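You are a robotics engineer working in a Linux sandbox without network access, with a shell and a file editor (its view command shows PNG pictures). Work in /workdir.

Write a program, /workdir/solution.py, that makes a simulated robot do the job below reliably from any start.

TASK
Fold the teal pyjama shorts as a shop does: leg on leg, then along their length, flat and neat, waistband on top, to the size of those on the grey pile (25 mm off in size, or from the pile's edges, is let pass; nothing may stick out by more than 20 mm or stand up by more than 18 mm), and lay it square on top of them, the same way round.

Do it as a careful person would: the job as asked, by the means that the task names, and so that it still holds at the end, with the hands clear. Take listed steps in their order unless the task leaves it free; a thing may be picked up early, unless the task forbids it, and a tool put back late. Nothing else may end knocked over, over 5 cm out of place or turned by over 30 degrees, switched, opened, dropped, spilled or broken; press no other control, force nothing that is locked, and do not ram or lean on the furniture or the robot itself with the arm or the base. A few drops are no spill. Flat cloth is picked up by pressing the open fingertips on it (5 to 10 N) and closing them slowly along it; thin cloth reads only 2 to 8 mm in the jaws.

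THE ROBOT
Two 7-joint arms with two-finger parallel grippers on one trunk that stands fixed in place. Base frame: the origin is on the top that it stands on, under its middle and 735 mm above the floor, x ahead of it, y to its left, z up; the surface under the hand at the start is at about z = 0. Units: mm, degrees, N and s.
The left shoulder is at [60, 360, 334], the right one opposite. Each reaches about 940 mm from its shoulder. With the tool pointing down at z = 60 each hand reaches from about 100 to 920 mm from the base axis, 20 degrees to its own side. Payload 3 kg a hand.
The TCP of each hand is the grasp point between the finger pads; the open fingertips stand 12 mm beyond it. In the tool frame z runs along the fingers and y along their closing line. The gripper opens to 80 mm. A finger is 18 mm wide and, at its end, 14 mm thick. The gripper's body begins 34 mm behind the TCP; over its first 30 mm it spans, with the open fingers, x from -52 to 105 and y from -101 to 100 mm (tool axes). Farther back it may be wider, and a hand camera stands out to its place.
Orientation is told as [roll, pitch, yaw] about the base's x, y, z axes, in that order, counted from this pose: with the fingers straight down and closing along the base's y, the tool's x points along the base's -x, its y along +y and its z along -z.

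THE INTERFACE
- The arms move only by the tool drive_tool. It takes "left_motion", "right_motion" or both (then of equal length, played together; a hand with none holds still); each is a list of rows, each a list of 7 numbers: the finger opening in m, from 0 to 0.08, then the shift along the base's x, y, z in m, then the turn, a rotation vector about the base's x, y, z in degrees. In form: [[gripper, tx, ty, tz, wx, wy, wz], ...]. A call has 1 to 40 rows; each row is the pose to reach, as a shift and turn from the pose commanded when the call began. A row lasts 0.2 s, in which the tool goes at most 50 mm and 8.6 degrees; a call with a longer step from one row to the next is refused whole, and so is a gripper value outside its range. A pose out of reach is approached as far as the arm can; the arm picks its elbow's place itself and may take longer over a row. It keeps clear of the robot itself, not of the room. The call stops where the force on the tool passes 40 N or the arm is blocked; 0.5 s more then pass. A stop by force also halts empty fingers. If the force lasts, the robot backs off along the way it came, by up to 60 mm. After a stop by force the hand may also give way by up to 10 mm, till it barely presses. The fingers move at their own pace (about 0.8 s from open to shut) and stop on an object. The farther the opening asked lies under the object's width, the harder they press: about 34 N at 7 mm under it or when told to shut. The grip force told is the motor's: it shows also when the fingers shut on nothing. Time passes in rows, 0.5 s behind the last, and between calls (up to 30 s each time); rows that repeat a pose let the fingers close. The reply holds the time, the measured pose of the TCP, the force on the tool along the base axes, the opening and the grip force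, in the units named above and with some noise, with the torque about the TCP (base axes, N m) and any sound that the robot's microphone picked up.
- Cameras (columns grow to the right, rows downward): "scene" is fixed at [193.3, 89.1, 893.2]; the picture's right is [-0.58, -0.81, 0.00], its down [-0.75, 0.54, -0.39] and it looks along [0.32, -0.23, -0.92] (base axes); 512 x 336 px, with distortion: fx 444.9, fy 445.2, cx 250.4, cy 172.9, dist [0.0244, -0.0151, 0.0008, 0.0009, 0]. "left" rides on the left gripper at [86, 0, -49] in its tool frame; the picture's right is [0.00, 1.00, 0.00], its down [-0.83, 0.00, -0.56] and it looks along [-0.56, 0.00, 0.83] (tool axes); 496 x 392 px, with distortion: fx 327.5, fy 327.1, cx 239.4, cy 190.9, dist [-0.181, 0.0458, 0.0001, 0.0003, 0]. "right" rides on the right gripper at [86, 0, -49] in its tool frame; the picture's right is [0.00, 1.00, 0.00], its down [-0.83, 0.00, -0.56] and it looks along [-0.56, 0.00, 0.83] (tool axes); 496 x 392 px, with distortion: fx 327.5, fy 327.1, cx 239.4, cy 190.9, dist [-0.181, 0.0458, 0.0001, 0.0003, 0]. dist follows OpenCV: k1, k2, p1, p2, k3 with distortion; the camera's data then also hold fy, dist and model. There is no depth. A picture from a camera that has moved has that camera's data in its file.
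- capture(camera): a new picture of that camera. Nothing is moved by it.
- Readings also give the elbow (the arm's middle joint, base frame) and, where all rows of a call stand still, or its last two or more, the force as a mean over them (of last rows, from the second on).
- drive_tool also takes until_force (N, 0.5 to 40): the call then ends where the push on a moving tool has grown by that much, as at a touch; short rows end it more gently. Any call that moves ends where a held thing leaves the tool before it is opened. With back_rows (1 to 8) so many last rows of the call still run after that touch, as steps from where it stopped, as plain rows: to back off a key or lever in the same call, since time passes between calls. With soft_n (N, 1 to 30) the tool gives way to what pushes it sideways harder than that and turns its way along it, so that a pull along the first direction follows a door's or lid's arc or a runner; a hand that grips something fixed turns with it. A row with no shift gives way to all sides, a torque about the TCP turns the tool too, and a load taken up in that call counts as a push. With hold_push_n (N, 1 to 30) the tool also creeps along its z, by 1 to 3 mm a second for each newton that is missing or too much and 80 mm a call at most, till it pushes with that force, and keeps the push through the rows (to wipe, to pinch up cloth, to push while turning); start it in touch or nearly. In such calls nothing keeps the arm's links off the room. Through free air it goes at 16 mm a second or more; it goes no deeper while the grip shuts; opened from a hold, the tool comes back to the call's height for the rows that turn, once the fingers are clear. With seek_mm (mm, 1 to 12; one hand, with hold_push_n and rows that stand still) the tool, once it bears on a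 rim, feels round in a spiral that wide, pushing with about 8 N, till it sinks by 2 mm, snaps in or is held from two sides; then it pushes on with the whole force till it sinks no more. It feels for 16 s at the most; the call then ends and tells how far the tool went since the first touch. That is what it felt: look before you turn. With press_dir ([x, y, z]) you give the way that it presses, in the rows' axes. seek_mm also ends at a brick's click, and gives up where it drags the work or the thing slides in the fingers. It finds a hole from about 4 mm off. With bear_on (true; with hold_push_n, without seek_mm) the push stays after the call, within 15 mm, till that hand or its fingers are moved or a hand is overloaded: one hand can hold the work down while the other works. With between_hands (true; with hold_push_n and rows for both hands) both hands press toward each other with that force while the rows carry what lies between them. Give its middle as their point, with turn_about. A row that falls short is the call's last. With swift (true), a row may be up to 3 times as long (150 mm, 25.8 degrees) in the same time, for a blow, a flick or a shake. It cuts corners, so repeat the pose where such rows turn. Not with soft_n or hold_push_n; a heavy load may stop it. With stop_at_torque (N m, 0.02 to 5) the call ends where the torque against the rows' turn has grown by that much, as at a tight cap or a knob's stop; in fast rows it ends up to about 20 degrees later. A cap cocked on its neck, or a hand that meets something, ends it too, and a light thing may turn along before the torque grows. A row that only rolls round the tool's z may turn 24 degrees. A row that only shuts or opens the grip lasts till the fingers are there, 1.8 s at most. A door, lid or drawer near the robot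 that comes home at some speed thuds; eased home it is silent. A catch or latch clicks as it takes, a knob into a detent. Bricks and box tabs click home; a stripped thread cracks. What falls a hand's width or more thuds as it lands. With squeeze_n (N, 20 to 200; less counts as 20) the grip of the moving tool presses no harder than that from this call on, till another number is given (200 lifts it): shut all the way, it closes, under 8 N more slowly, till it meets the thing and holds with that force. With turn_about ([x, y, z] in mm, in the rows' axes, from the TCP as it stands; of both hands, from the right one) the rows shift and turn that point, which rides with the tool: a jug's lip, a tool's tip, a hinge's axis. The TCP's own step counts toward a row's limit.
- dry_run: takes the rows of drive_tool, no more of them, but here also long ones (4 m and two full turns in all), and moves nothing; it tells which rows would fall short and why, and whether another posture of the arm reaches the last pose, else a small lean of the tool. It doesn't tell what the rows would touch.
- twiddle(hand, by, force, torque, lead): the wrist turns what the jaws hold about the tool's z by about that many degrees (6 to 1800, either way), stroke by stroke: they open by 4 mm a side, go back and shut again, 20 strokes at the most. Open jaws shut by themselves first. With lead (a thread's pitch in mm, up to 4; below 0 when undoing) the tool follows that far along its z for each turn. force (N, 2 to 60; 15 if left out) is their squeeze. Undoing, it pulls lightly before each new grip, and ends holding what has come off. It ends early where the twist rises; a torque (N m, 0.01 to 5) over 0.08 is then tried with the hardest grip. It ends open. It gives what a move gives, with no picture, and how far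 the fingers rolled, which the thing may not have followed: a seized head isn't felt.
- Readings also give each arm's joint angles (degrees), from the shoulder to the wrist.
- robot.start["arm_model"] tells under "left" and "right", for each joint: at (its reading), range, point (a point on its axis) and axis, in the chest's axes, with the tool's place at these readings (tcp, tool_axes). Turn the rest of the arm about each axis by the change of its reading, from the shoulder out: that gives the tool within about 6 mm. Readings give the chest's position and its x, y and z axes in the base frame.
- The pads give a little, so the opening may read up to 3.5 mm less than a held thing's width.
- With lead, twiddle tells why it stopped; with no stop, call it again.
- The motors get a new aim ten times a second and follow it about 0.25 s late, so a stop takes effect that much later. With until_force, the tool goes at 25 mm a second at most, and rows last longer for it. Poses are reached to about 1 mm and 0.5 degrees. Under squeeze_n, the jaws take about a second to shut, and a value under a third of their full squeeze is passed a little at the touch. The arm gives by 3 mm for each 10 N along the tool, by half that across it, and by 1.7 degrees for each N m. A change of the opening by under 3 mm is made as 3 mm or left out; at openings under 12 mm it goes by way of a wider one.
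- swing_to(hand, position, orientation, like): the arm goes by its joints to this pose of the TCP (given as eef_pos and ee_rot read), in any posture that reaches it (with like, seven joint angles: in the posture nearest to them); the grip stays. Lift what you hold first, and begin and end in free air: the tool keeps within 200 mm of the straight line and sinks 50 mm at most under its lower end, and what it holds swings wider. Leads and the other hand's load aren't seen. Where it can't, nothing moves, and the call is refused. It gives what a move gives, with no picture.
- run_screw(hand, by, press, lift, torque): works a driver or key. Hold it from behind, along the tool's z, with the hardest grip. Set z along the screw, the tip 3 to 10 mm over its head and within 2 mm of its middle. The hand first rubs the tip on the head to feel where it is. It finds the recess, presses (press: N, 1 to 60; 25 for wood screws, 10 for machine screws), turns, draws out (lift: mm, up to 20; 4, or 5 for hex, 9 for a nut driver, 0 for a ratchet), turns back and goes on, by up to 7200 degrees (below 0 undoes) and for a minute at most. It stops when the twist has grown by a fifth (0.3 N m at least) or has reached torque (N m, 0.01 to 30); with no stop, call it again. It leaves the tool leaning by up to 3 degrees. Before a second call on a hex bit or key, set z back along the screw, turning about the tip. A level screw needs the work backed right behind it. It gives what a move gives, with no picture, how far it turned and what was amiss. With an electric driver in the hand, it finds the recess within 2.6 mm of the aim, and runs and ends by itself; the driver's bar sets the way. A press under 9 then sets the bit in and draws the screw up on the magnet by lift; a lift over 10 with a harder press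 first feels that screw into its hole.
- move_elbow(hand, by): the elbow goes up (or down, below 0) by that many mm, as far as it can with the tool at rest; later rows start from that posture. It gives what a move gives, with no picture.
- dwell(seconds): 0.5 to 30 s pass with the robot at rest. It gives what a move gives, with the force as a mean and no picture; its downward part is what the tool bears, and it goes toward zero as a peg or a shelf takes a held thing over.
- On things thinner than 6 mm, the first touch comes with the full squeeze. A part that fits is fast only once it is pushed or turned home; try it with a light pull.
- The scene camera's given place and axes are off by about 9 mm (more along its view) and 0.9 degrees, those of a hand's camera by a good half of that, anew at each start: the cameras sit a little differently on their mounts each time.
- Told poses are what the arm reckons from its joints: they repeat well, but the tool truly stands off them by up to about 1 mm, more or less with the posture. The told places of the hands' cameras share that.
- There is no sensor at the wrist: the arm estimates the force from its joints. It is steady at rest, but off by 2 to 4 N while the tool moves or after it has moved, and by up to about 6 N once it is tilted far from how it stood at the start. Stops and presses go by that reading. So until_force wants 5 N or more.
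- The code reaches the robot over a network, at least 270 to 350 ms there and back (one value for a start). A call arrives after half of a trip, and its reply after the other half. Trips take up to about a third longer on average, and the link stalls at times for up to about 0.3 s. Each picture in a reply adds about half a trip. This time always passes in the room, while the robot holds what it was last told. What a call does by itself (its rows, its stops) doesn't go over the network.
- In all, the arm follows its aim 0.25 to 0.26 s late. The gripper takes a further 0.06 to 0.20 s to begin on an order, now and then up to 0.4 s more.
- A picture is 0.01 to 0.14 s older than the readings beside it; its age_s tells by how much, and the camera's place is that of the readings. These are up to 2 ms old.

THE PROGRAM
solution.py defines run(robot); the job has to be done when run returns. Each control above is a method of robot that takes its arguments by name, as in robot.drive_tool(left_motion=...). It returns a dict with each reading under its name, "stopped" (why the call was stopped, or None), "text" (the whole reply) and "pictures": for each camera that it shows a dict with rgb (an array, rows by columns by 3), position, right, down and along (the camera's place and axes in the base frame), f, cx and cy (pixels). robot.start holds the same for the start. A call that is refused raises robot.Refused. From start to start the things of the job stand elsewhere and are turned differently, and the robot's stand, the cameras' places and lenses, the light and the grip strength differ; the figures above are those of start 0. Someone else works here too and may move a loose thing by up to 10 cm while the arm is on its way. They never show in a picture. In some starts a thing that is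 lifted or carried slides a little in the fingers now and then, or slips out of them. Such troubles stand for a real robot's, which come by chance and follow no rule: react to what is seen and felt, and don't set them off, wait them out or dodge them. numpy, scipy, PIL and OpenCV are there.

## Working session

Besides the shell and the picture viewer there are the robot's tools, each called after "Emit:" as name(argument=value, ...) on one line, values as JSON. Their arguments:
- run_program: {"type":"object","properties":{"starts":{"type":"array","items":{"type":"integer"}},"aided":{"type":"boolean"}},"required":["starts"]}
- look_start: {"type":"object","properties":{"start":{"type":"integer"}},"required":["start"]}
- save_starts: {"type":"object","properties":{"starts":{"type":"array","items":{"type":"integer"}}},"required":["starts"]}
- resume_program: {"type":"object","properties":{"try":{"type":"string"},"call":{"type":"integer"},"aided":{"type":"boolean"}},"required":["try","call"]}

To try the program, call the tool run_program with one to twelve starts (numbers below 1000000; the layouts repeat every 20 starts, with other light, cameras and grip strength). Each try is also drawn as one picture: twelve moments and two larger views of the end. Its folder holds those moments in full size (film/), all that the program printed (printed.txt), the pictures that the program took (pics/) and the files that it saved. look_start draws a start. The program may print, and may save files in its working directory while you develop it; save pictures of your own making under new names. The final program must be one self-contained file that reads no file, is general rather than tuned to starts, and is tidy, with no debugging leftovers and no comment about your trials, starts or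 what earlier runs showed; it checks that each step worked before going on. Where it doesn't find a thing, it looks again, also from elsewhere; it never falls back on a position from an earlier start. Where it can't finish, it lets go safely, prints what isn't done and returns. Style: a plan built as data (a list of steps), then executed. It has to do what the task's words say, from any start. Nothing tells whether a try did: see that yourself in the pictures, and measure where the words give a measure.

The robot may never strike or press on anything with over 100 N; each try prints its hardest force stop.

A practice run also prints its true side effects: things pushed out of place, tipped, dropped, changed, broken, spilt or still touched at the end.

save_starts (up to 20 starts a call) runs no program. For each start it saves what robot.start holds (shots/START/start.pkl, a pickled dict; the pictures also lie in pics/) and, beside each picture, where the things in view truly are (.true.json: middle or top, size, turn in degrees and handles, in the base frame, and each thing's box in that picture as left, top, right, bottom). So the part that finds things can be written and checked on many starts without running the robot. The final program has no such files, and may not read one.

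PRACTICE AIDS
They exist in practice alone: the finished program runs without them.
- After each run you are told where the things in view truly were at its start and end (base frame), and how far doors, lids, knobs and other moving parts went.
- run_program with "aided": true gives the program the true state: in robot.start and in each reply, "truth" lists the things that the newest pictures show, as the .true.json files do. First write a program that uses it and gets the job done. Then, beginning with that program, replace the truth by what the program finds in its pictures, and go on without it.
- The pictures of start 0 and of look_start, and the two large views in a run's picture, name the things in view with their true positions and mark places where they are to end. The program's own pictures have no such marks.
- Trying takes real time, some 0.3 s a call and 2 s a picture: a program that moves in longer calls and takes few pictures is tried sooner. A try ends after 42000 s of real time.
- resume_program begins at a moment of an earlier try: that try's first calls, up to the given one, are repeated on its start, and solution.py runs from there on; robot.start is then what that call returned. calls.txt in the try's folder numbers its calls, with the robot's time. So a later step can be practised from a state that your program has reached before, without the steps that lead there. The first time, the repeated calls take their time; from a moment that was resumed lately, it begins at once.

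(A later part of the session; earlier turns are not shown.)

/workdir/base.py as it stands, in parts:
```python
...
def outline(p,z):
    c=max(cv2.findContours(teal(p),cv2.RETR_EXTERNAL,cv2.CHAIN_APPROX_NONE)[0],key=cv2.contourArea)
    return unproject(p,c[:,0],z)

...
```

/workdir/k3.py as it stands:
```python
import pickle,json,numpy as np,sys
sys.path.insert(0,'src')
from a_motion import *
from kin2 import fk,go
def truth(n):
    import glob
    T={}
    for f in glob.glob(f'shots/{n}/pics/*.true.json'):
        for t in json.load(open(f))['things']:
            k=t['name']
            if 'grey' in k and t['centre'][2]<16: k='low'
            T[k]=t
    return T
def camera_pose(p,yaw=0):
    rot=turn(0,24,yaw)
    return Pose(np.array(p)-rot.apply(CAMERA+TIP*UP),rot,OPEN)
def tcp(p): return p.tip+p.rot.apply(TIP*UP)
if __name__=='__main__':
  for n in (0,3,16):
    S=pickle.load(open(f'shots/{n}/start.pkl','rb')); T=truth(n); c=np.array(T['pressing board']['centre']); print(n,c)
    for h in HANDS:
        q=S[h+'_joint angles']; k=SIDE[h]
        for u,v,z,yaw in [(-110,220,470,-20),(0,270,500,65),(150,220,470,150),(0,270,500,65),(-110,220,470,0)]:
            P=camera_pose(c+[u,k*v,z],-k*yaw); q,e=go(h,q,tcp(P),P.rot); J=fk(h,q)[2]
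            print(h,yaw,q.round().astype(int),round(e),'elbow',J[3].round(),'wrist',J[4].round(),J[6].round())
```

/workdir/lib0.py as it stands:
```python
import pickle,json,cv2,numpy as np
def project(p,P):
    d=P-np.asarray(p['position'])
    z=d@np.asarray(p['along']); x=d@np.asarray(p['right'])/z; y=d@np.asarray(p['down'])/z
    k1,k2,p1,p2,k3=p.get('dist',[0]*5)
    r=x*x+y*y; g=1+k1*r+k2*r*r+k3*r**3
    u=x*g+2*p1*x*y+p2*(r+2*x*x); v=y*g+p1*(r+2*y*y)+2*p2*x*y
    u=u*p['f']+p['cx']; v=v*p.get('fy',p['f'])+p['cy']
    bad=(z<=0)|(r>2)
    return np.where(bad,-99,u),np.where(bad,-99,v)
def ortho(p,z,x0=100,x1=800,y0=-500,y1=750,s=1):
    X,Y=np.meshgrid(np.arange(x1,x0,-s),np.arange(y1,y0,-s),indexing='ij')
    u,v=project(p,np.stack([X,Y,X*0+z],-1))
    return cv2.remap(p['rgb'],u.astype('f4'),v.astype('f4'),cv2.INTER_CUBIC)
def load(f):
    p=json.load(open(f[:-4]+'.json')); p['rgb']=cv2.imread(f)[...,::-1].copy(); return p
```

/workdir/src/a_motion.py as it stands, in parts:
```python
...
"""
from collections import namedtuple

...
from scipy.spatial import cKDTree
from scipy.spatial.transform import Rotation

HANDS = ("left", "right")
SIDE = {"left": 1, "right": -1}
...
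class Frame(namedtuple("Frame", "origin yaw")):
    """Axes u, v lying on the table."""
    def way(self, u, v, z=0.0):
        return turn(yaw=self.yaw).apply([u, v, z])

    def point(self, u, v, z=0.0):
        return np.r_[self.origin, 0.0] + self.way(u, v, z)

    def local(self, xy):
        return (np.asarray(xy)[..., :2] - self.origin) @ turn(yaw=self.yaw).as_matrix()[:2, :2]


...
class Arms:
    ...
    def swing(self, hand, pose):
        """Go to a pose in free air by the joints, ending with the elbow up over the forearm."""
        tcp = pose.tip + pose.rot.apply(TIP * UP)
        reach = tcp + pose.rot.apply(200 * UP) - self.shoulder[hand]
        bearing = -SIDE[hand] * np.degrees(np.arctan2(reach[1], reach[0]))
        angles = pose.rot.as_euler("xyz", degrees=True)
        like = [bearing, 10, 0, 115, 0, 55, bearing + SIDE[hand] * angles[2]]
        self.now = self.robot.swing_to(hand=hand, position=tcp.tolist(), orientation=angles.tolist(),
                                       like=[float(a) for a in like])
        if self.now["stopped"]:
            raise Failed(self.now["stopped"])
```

View /workdir/pics/m.png

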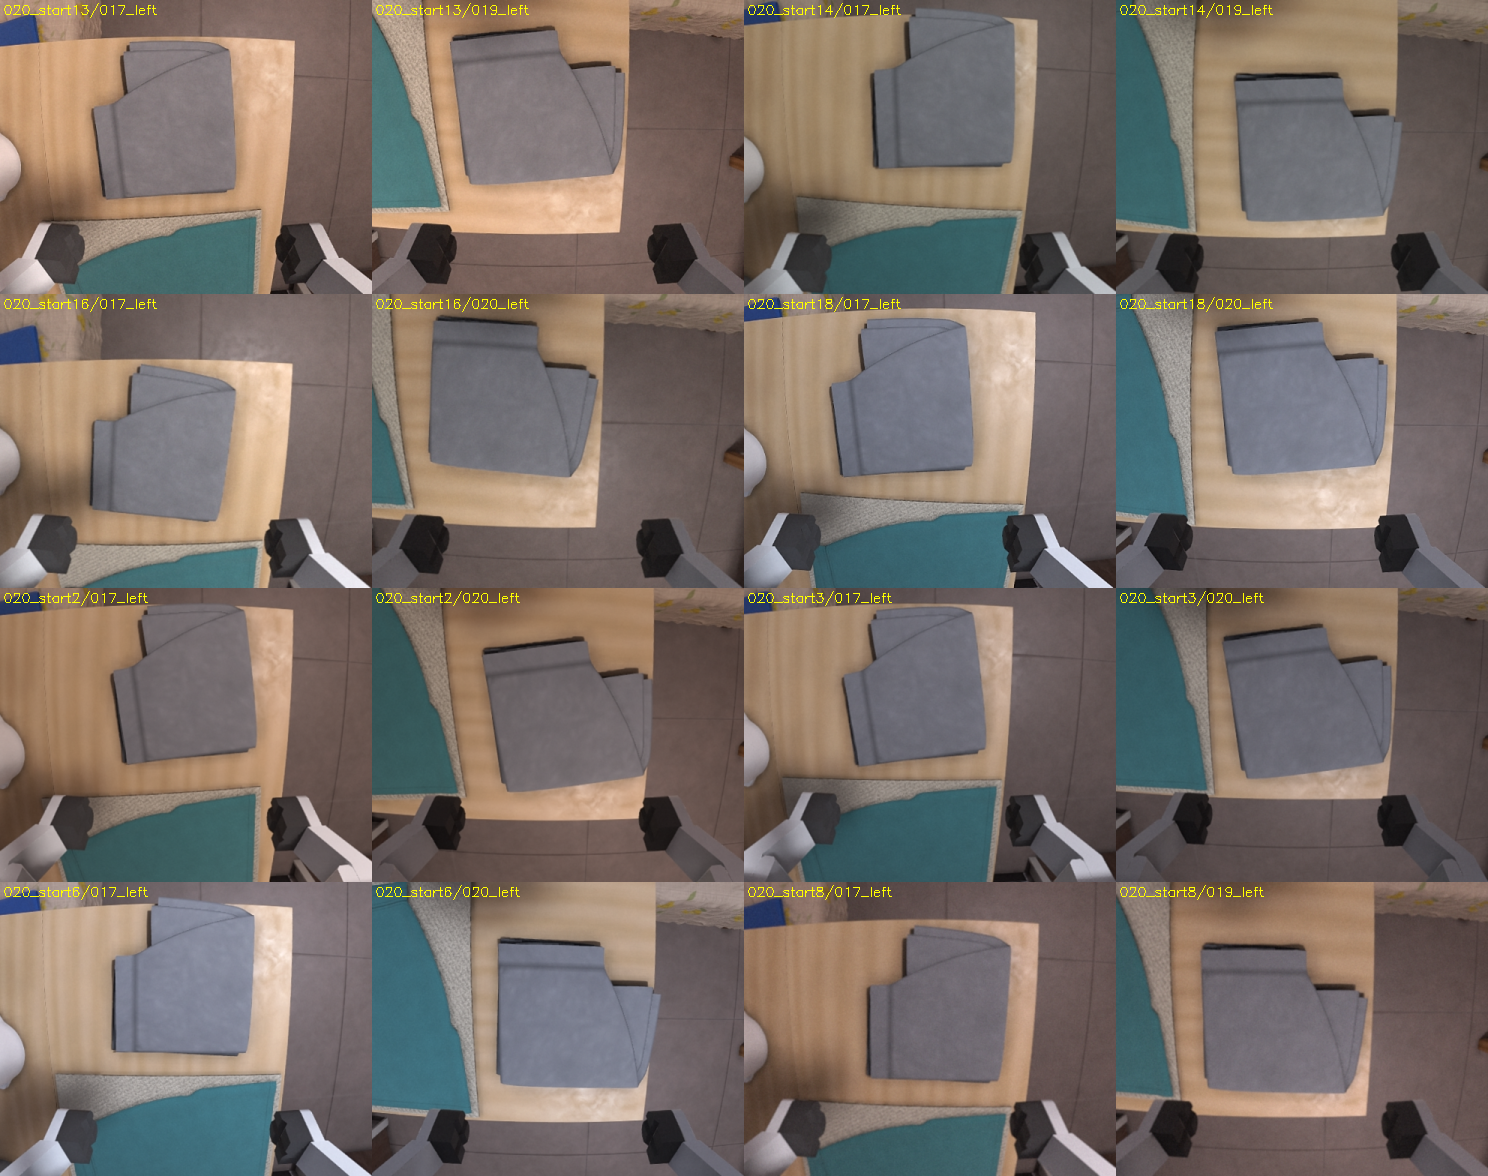

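```bash
cd /workdir && cat > src/b_vision.py <<'E'


# ---------------------------------------------------------------- seeing

MAP_CORNER = np.array([60.0, -700.0])   # the table is mapped at 1 mm a cell from here
MAP_SIZE = (840, 1560)
CLEAR_SLOPE = 0.21                      # lower in a hand's picture, its fingers are in the way
MOUNT_DOUBT = np.r_[[4.0] * 3, [np.radians(0.5)] * 3]
TEAL = 0.10


def tealness(rgb):
    return (rgb[..., 1] - rgb[..., 0]) / (rgb[..., 1] + rgb[..., 0] + 10)


def blueness(rgb):
    return (rgb[..., 2] - rgb[..., 0]) / (rgb[..., 2] + rgb[..., 0] + 10)


def biggest_outline(mask):
    """Border cells (column, row) of the mask's largest patch, thin links cut."""
    mask = cv2.morphologyEx(mask.astype(np.uint8), cv2.MORPH_OPEN, np.ones((5, 5), np.uint8))
    borders = cv2.findContours(mask, cv2.RETR_EXTERNAL, cv2.CHAIN_APPROX_NONE)[0]
    return max(borders, key=cv2.contourArea)[:, 0] if borders else np.zeros((0, 2), np.int32)


class View:
    """A hand camera's picture. `mount` is that camera's shift and turn off its told place."""

    def __init__(self, picture, mount):
        self.rgb = cv2.GaussianBlur(picture["rgb"].astype(np.float32), (0, 0), 0.8)
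        self.mount = mount
        self.told_place = np.array(picture["position"], float)
        self.told_axes = np.array([picture["right"], picture["down"], picture["along"]], float)
        self.focal = np.array([picture["f"], picture.get("fy", picture["f"])])
        self.middle = np.array([picture["cx"], picture["cy"]])
        self.dist = np.array(picture.get("dist", np.zeros(5)), float)

    def camera(self):
        return (self.told_place + self.mount[:3] @ self.told_axes,
                Rotation.from_rotvec(self.mount[3:]).as_matrix() @ self.told_axes)

    def clear(self, pixels, margin=3):
        limit = [self.rgb.shape[1], self.middle[1] + CLEAR_SLOPE * self.focal[1]]
        return np.all((pixels > margin) & (pixels < np.subtract(limit, margin + 1)), axis=-1)

    def project(self, xy, z):
        place, axes = self.camera()
        ray = (xy - place[:2]) @ axes[:, :2].T + (z - place[2]) * axes[:, 2]
        x, y = (np.clip(ray[..., i] / np.maximum(ray[..., 2], 1), -1.5, 1.5) for i in (0, 1))
        k1, k2, p1, p2, k3 = self.dist
        r = x * x + y * y
        gain = 1 + r * (k1 + r * (k2 + r * k3)) + 2 * (p1 * y + p2 * x)
        return np.stack([x * gain + p2 * r, y * gain + p1 * r], axis=-1) * self.focal + self.middle

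    def unproject(self, pixels, z):
        place, axes = self.camera()
        flat = cv2.undistortPointsIter(((pixels - self.middle) / self.focal)[:, None], np.eye(3), self.dist,
                                       None, None, (cv2.TERM_CRITERIA_COUNT, 15, 0))[:, 0]
        rays = flat @ axes[:2] + axes[2]
        return place[:2] + rays[:, :2] * (z - place[2]) / rays[:, 2:]


def calibrate(views, mounts, z):
    """Adjust the mounts so that all views agree on the outline of the teal cloth at height z."""
    edges, fields = {}, {}
    for view in views:
        border = biggest_outline(tealness(view.rgb) > TEAL)
        if view.clear(border).sum() > 100:
            inside = cv2.fillPoly(np.zeros(view.rgb.shape[:2], np.uint8), [border], 1)
            inner, outer = (cv2.distanceTransform(m, cv2.DIST_L2, cv2.DIST_MASK_PRECISE) for m in (inside, 1 - inside))
            edges[view] = border[view.clear(border)][::3]
            fields[view] = cv2.GaussianBlur(outer - inner + inside, (0, 0), 1.0).astype(float)
    pairs = [(a, b, b.clear(b.project(a.unproject(edges[a], z), z), margin=20)) for a, b in permutations(edges, 2)]

    def misfit(values):
        for mount, value in zip(mounts, values.reshape(-1, 6)):
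            mount[:] = value * MOUNT_DOUBT
        points = {view: view.unproject(edge, z) for view, edge in edges.items()}
        gaps = [map_coordinates(fields[b], b.project(points[a][shared], z).T[::-1], order=1, mode="nearest")
                for a, b, shared in pairs]
        return np.concatenate([3 * values] + [gap / (1 + gap ** 2) ** 0.25 for gap in gaps])

    misfit(least_squares(misfit, np.zeros(6 * len(mounts)), max_nfev=30).x)


def table_map(views, z):
    """The plane at height z from above, each cell mostly from the view that looks straightest at it."""
    cells = np.moveaxis(np.indices(MAP_SIZE), 0, -1) + MAP_CORNER
    total, weights = np.zeros(MAP_SIZE + (3,)), np.zeros(MAP_SIZE)
    for view in views:
        place, pixels = view.camera()[0], view.project(cells, z)
        weight = view.clear(pixels) / (1 + np.sum((cells - place[:2]) ** 2, axis=-1) / (place[2] - z) ** 2) ** 8
        total += weight[..., None] * cv2.remap(view.rgb, pixels.astype(np.float32), None, cv2.INTER_LINEAR)
        weights += weight
    return (total / np.maximum(weights, 1e-30)[..., None]).astype(np.float32), weights > 0


class Patch:
    """The largest patch of a mask on the table map."""

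    def __init__(self, mask, seen):
        border = biggest_outline(mask)
        self.area = cv2.contourArea(border) if len(border) else 0.0
        self.outline = border[:, ::-1] + MAP_CORNER
        well_seen = cv2.erode(seen.astype(np.uint8), np.ones((9, 9), np.uint8))
        self.found = self.area > 100 ** 2
        self.whole = self.found and bool(well_seen[border[:, 1], border[:, 0]].all())


def teal_patch(views, z):
    rgb, seen = table_map(views, z)
    return Patch(tealness(rgb) > TEAL, seen)


def grey_patch(views, z):
    """The lit top of the pile: the widest stretch of the coolest grey, which wood and floor lack."""
    rgb, seen = table_map(views, z)
    rgb = cv2.GaussianBlur(rgb, (0, 0), 1.0)
    blue, light = cv2.medianBlur(blueness(rgb), 5), rgb.mean(axis=-1)
    grey = seen & (np.abs(tealness(rgb)) < 0.08) & (np.abs(blue) < 0.2)
    wide = cv2.erode(grey.astype(np.uint8), np.ones((121, 121), np.uint8), borderValue=0) > 0
    seed = np.unravel_index(np.argmax(np.where(wide, cv2.blur(blue, (121, 121)), -1)), MAP_SIZE)
    own_blue, own_light = (cv2.blur(layer, (121, 121))[seed] for layer in (blue, light))
    alike = grey & (blue > own_blue - 0.04) & (light > 0.68 * own_light) & wide.any()
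    return Patch(cv2.morphologyEx(alike.astype(np.uint8), cv2.MORPH_OPEN, np.ones((9, 9), np.uint8)), seen)


def mirror_frame(outline):
    """Axes of the spread shorts: from the middle of the waist edge along their line of symmetry."""
    tree, middle = cKDTree(outline), outline.mean(axis=0)

    def misfit(values):
        frame = Frame(middle + [0, values[0]], values[1])
        mirrored = outline[::6] - 2 * frame.local(outline[::6])[:, 1:] * frame.way(0, 1)[:2]
        return tree.query(mirrored)[0]

    fit = min((least_squares(misfit, [1.0, yaw], loss="soft_l1") for yaw in (-20.0, 1.0, 20.0)), key=lambda f: f.cost)
    frame = Frame(middle + [0, fit.x[0]], fit.x[1])
    u = frame.local(outline)[:, 0]
    return frame._replace(origin=frame.point(np.median(u[u < u.min() + 20]), 0)[:2]), float(np.mean(fit.fun))
E
sed -i 's/^from scipy.ndimage import .*/from scipy.ndimage import map_coordinates/; s/^from collections import namedtuple/from collections import namedtuple\nfrom itertools import permutations/' src/a_motion.py
cat > v1.py <<'E'
import glob,time,re,sys
exec(open('src/a_motion.py').read()+open('src/b_vision.py').read())
from lib0 import load
from k3 import truth
ims=[]
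for d in sorted(glob.glob('runs/019*')+glob.glob('runs/020*')):
    n=int(d.split('start')[1]); T=truth(n); fs=[f for f in sorted(glob.glob(d+'/pics/*.png')) if '/000_' not in f]
    M={h:np.zeros(6) for h in HANDS}
    V=[View(load(f),M['left' if 'left' in f else 'right']) for f in fs]
    t=time.time(); calibrate(V[:6],list(M.values()),11); t1=time.time()-t
    t=time.time(); P=teal_patch(V[:6],11); t2=time.time()-t
    F,e=mirror_frame(P.outline); L=F.local(P.outline)
    C=np.array(T['teal pyjama shorts']['own_corners'])[:,:2]
    cs=[P.outline[np.argmax(L@dv)] for dv in ([1,-1],[1,1],[-1,.5],[-1,-.5])]
    print(n,'t %.1f %.1f'%(t1,t2),[(m/MOUNT_DOUBT).round(1).tolist() for m in M.values()],P.whole)
    print('   neck',(F.origin-T['teal pyjama shorts']['neck'][:2]).round(1),'yaw %.1f sym %.1f'%(F.yaw-np.degrees(np.arctan2(C[0,0]-C[1,0],C[1,1]-C[0,1])),e),(cs-C).astype(int).tolist())
    g=T['folded grey shorts']; G=Frame(np.array(g['centre'][:2]),g['yaw']-90)
    for v in V[6:]:
        Q=grey_patch([v],30); l=G.local(Q.outline); r=cv2.minAreaRect(l.astype('f4'))
        print('     pile',Q.whole,l.min(0).round(),l.max(0).round(),round((r[2]+45)%90-45,1))
    rgb,_=table_map([V[8]],30); im=np.ascontiguousarray(rgb[...,::-1]).astype('u1'); c=(Q.outline-MAP_CORNER).astype(int); im[c[:,0],c[:,1]]=(0,0,255)
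    cv2.polylines(im,[np.array([(G.point(a*139,b*158.5)[:2]-MAP_CORNER)[::-1] for a,b in[(1,1),(1,-1),(-1,-1),(-1,1)]]).round().astype('i4')],True,(0,255,0))
    x,y=(G.origin-MAP_CORNER).astype(int); ims.append(im[x-190:x+190,y-220:y+220][::-1,::-1])
cv2.imwrite('pics/m.png',np.vstack([np.hstack(ims[i:i+3]) for i in (0,3,6)]))
E
python3 v1.py
```

```text
0 t 0.2 0.7 [[0.5, 0.5, -0.6, 0.4, -0.0, -0.5], [0.7, 1.1, -1.0, 0.7, -0.5, -0.8]] True
   neck [1. 1.] yaw -0.2 sym 0.6 [[-3, 2], [1, -3], [-2, -3], [-3, 5]]
     pile False [-129. -158.] [135. 146.] -1.2
     pile True [-133. -156.] [135. 147.] -1.1
     pile False [-134. -155.] [125. 147.] -7.0
13 t 0.2 0.6 [[0.1, 0.2, 0.5, 0.3, -0.3, 0.3], [-0.5, -0.2, 0.3, -0.1, -0.6, 0.5]] True
   neck [1.5 1. ] yaw -0.0 sym 0.5 [[-2, 2], [-2, -1], [-2, -3], [-2, 4]]
     pile False [ -75. -156.] [135. 147.] -1.4
     pile False [-134. -155.] [134. 148.] -4.4
     pile True [-135. -156.] [133. 148.] -0.8
14 t 0.2 0.6 [[-0.2, -0.5, 0.5, -0.5, -0.9, -0.1], [-0.3, -0.3, -1.1, -0.4, 0.1, -0.9]] True
   neck [1.8 0.1] yaw -0.1 sym 0.6 [[-2, 2], [0, -2], [-1, -2], [-2, 5]]
     pile False [-133. -158.] [134. 147.] -1.2
     pile True [-133. -157.] [134. 148.] -1.0
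     pile False [-134. -156.] [ 85. 147.] -2.9
16 t 0.2 0.6 [[1.1, 0.4, 0.1, 0.2, 0.1, 0.7], [-1.0, -0.2, 0.6, 0.5, -1.0, -1.2]] True
   neck [0.9 0.5] yaw -0.1 sym 0.6 [[0, 2], [-1, -2], [-2, -3], [-1, 1]]
     pile False [ -73. -156.] [136. 148.] -0.9
     pile False [-133.  -95.] [135. 149.] -0.9
     pile True [-137. -155.] [134. 149.] -1.3
18 t 0.3 0.8 [[1.3, 0.2, -0.3, 0.1, -0.2, -0.4], [1.2, 0.3, 0.8, 0.1, -1.0, -0.2]] True
   neck [ 1.3 -0.1] yaw 0.0 sym 0.6 [[-1, 1], [0, -2], [-1, -3], [-2, 3]]
     pile False [ -71. -158.] [136. 145.] -0.9
     pile True [-134. -157.] [135. 146.] -1.4
     pile True [-133. -158.] [134. 145.] -1.4
2 t 0.2 0.7 [[0.0, 0.3, -1.9, 0.5, 0.4, 0.5], [-1.8, 1.2, 0.7, 1.0, 0.0, -0.3]] True
   neck [ 1.4 -0. ] yaw 0.0 sym 0.5 [[-1, 4], [-1, -3], [-2, -5], [-1, 2]]
     pile False [-123. -158.] [135. 146.] -1.2
     pile True [-135. -157.] [133. 146.] -1.3
     pile False [-136. -159.] [134. 146.] -1.4
3 t 0.2 0.7 [[-0.1, 0.3, -4.6, 0.8, -0.1, 1.3], [1.2, 0.1, -1.5, -0.4, 0.7, 0.7]] True
   neck [1.8 0.4] yaw 0.0 sym 0.7 [[0, 2], [-1, -1], [-1, -4], [-2, 3]]
     pile False [ -97. -157.] [134. 145.] -1.5
     pile True [-133. -156.] [134. 146.] -0.9
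     pile True [-133. -156.] [133. 146.] -0.9
6 t 0.2 0.6 [[-0.3, -1.1, -2.1, -1.3, 0.2, 0.1], [0.1, 0.2, -0.9, 0.3, -0.3, 0.9]] True
   neck [0.8 0.4] yaw -0.1 sym 0.7 [[-1, 1], [1, -3], [0, -1], [-3, 4]]
     pile False [-118. -157.] [135. 146.] -1.5
     pile True [-135. -155.] [134. 147.] -0.8
     pile False [-135. -155.] [109. 147.] -0.7
8 t 0.2 0.6 [[0.8, 0.3, -0.8, 0.3, 0.8, 0.1], [-1.1, 0.9, -1.8, 1.6, 0.1, 0.5]] True
   neck [ 1.8 -1. ] yaw 0.2 sym 0.6 [[1, 0], [-1, -1], [-1, -4], [-3, 2]]
     pile False [-131. -156.] [135. 147.] -0.5
     pile False [-134. -143.] [135. 148.] -0.5
     pile False [-135. -157.] [101. 146.] 0.2
```

View /workdir/pics/m.png

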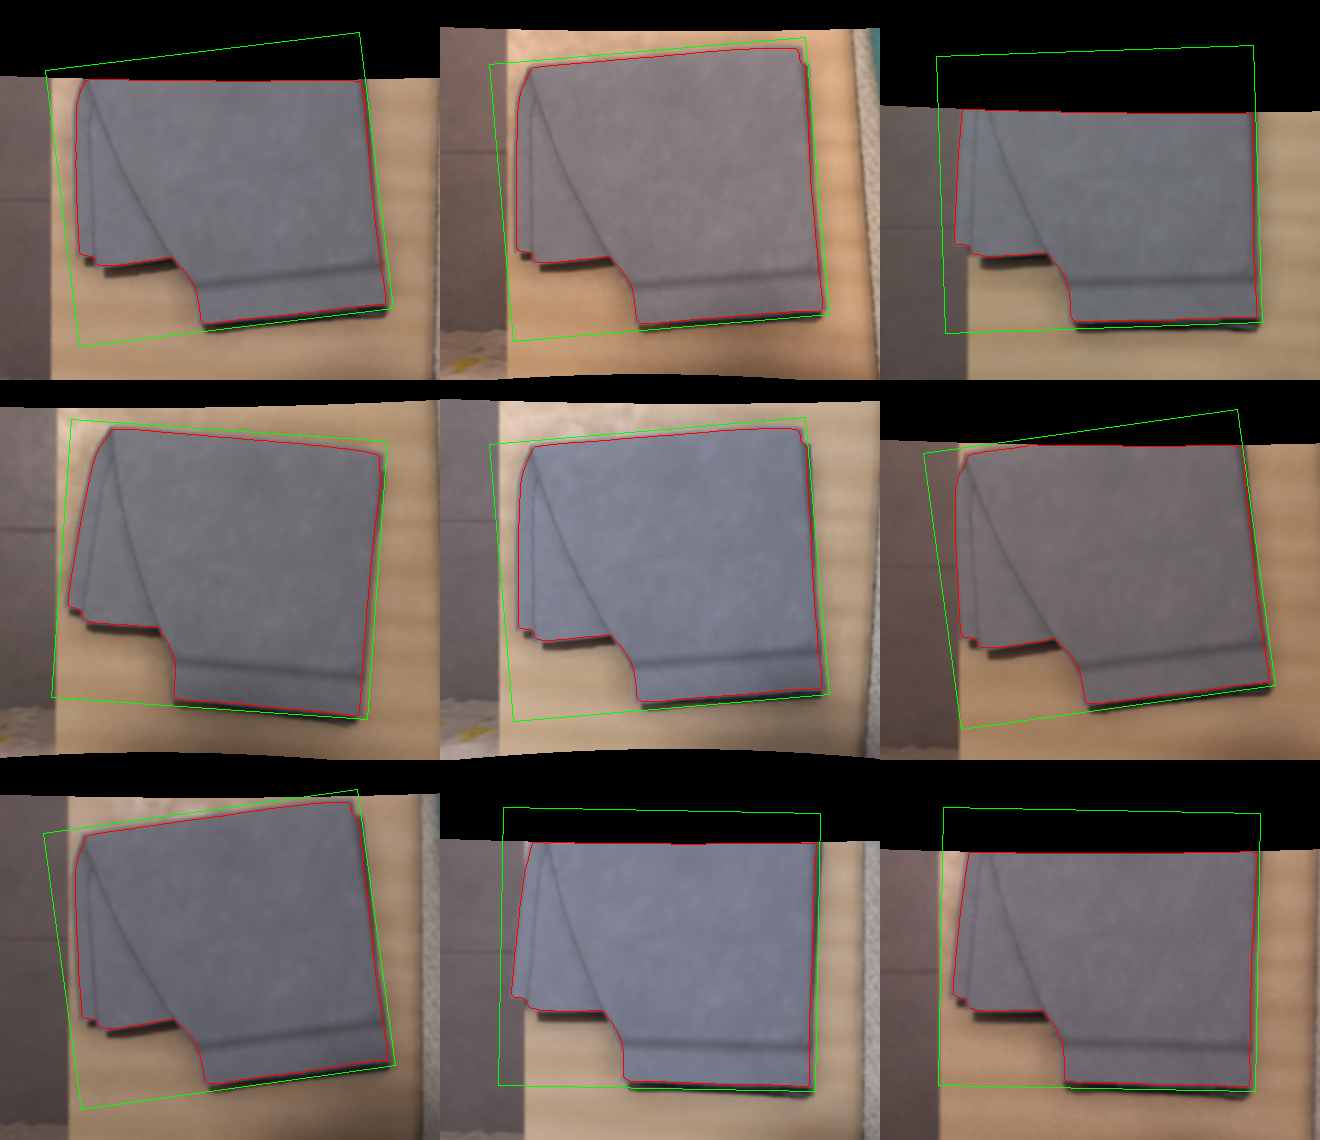

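```bash
cd /workdir && python3 - <<'E'
s=open('src/b_vision.py').read()
s=s.replace("""    return Patch(cv2.morphologyEx(alike.astype(np.uint8), cv2.MORPH_OPEN, np.ones((9, 9), np.uint8)), seen)
""","""    core = cv2.erode(alike.astype(np.uint8), np.ones((7, 7), np.uint8))
    return Patch(cv2.dilate(core, np.ones((15, 15), np.uint8)), seen)   # colours bleed across the rim
""")
s+='''

def edge_at(outline, frame, u, side):
    """v of the outline's left (side 1) or right (side -1) edge at u."""
    local = frame.local(outline)
    return side * np.max(side * local[np.abs(local[:, 0] - u) < 5, 1], initial=-1e4)


def straight_edge(outline, frame, axis, side, start, end):
    """Line (slope, offset) of the outline's edge at the low (-1) or high (1) end of an axis."""
    local = frame.local(outline)
    stations = np.arange(start, end, 4.0)
    reach = np.array([side * np.max(side * local[np.abs(local[:, 1 - axis] - s) < 2, axis], initial=-1e4)
                      for s in stations])
    return theilslopes(reach, stations)[:2]


def bounds(outline, frame):
    local = frame.local(outline)
    return local.min(axis=0), local.max(axis=0)


def folded_frame(outline):
    """Axes of folded shorts: from the corner where the waist edge meets the long fold."""
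    frame = Frame(np.zeros(2), (cv2.minAreaRect(outline.astype(np.float32))[2] + 45) % 90 - 45)
    low, high = bounds(outline, frame)
    slope, _ = straight_edge(outline, frame, 0, -1, low[1] + 20, (low[1] + high[1]) / 2 + 20)
    frame = frame._replace(yaw=frame.yaw - np.degrees(np.arctan(slope)))
    return frame._replace(origin=frame.point(*bounds(outline, frame)[0])[:2])
'''
open('src/b_vision.py','w').write(s)
s=open('src/a_motion.py').read()
s=s.replace("import Rotation\n","import Rotation\nfrom scipy.stats import theilslopes\n")
open('src/a_motion.py','w').write(s)
E
cat > v2.py <<'E'
import glob,time,re,sys
exec(open('src/a_motion.py').read()+open('src/b_vision.py').read())
from lib0 import load
from k3 import truth
for d in sorted(glob.glob('runs/019*')+glob.glob('runs/020*')):
    n=int(d.split('start')[1]); T=truth(n); fs=[f for f in sorted(glob.glob(d+'/pics/*.png')) if '/000_' not in f]
    M={h:np.zeros(6) for h in HANDS}
    V=[View(load(f),M['left' if 'left' in f else 'right']) for f in fs]
    calibrate(V[:6],list(M.values()),11)
    g=T['folded grey shorts']; G=Frame(np.array(g['centre'][:2]),g['yaw']-90)
    Q=grey_patch(V[6:],30); F=folded_frame(Q.outline)
    sc=[]
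    zs=np.arange(10,50,2.)
    cells=np.moveaxis(np.indices((200,220)),0,-1)*2+G.origin-[200,220]
    m=np.array([[cv2.pointPolygonTest(Q.outline.astype('f4'),tuple(c),True)>-6 for c in r] for r in cells.astype(float)])
    for z in zs:
        I=[];ok=m
        for v in (V[7],V[8]):
            p=v.project(cells,z); I.append(cv2.remap(v.rgb,p.astype('f4'),None,1)); ok=ok&v.clear(p)
        a,b=[(i-cv2.GaussianBlur(i,(0,0),3))[ok].ravel() for i in I]; sc.append(np.corrcoef(a,b)[0,1])
    print(n,Q.whole,G.local(F.origin).round(1),round(F.yaw-G.yaw,1),bounds(Q.outline,F)[1].round(),zs[np.argmax(sc)],round(max(sc),2))
E
python3 v2.py
```

```text
0 True [-138.7 -159.2] -0.6 [277. 311.] 16.0 0.97
13 True [-139.8 -159.4] -0.2 [278. 312.] 18.0 0.95
14 True [-138.  -160.2] -0.4 [275. 312.] 22.0 0.96
16 True [-141.3 -155.2] -1.1 [276. 311.] 16.0 0.95
18 True [-137.9 -161.5] -0.2 [276. 312.] 18.0 0.95
2 True [-140.1 -159.8] -0.8 [277. 311.] 18.0 0.96
3 True [-138.  -160.8] -0.1 [276. 311.] 14.0 0.96
6 True [-139.4 -157.3] -0.8 [276. 310.] 16.0 0.95
8 True [-139.8 -157.2] -0.7 [277. 310.] 14.0 0.94
```

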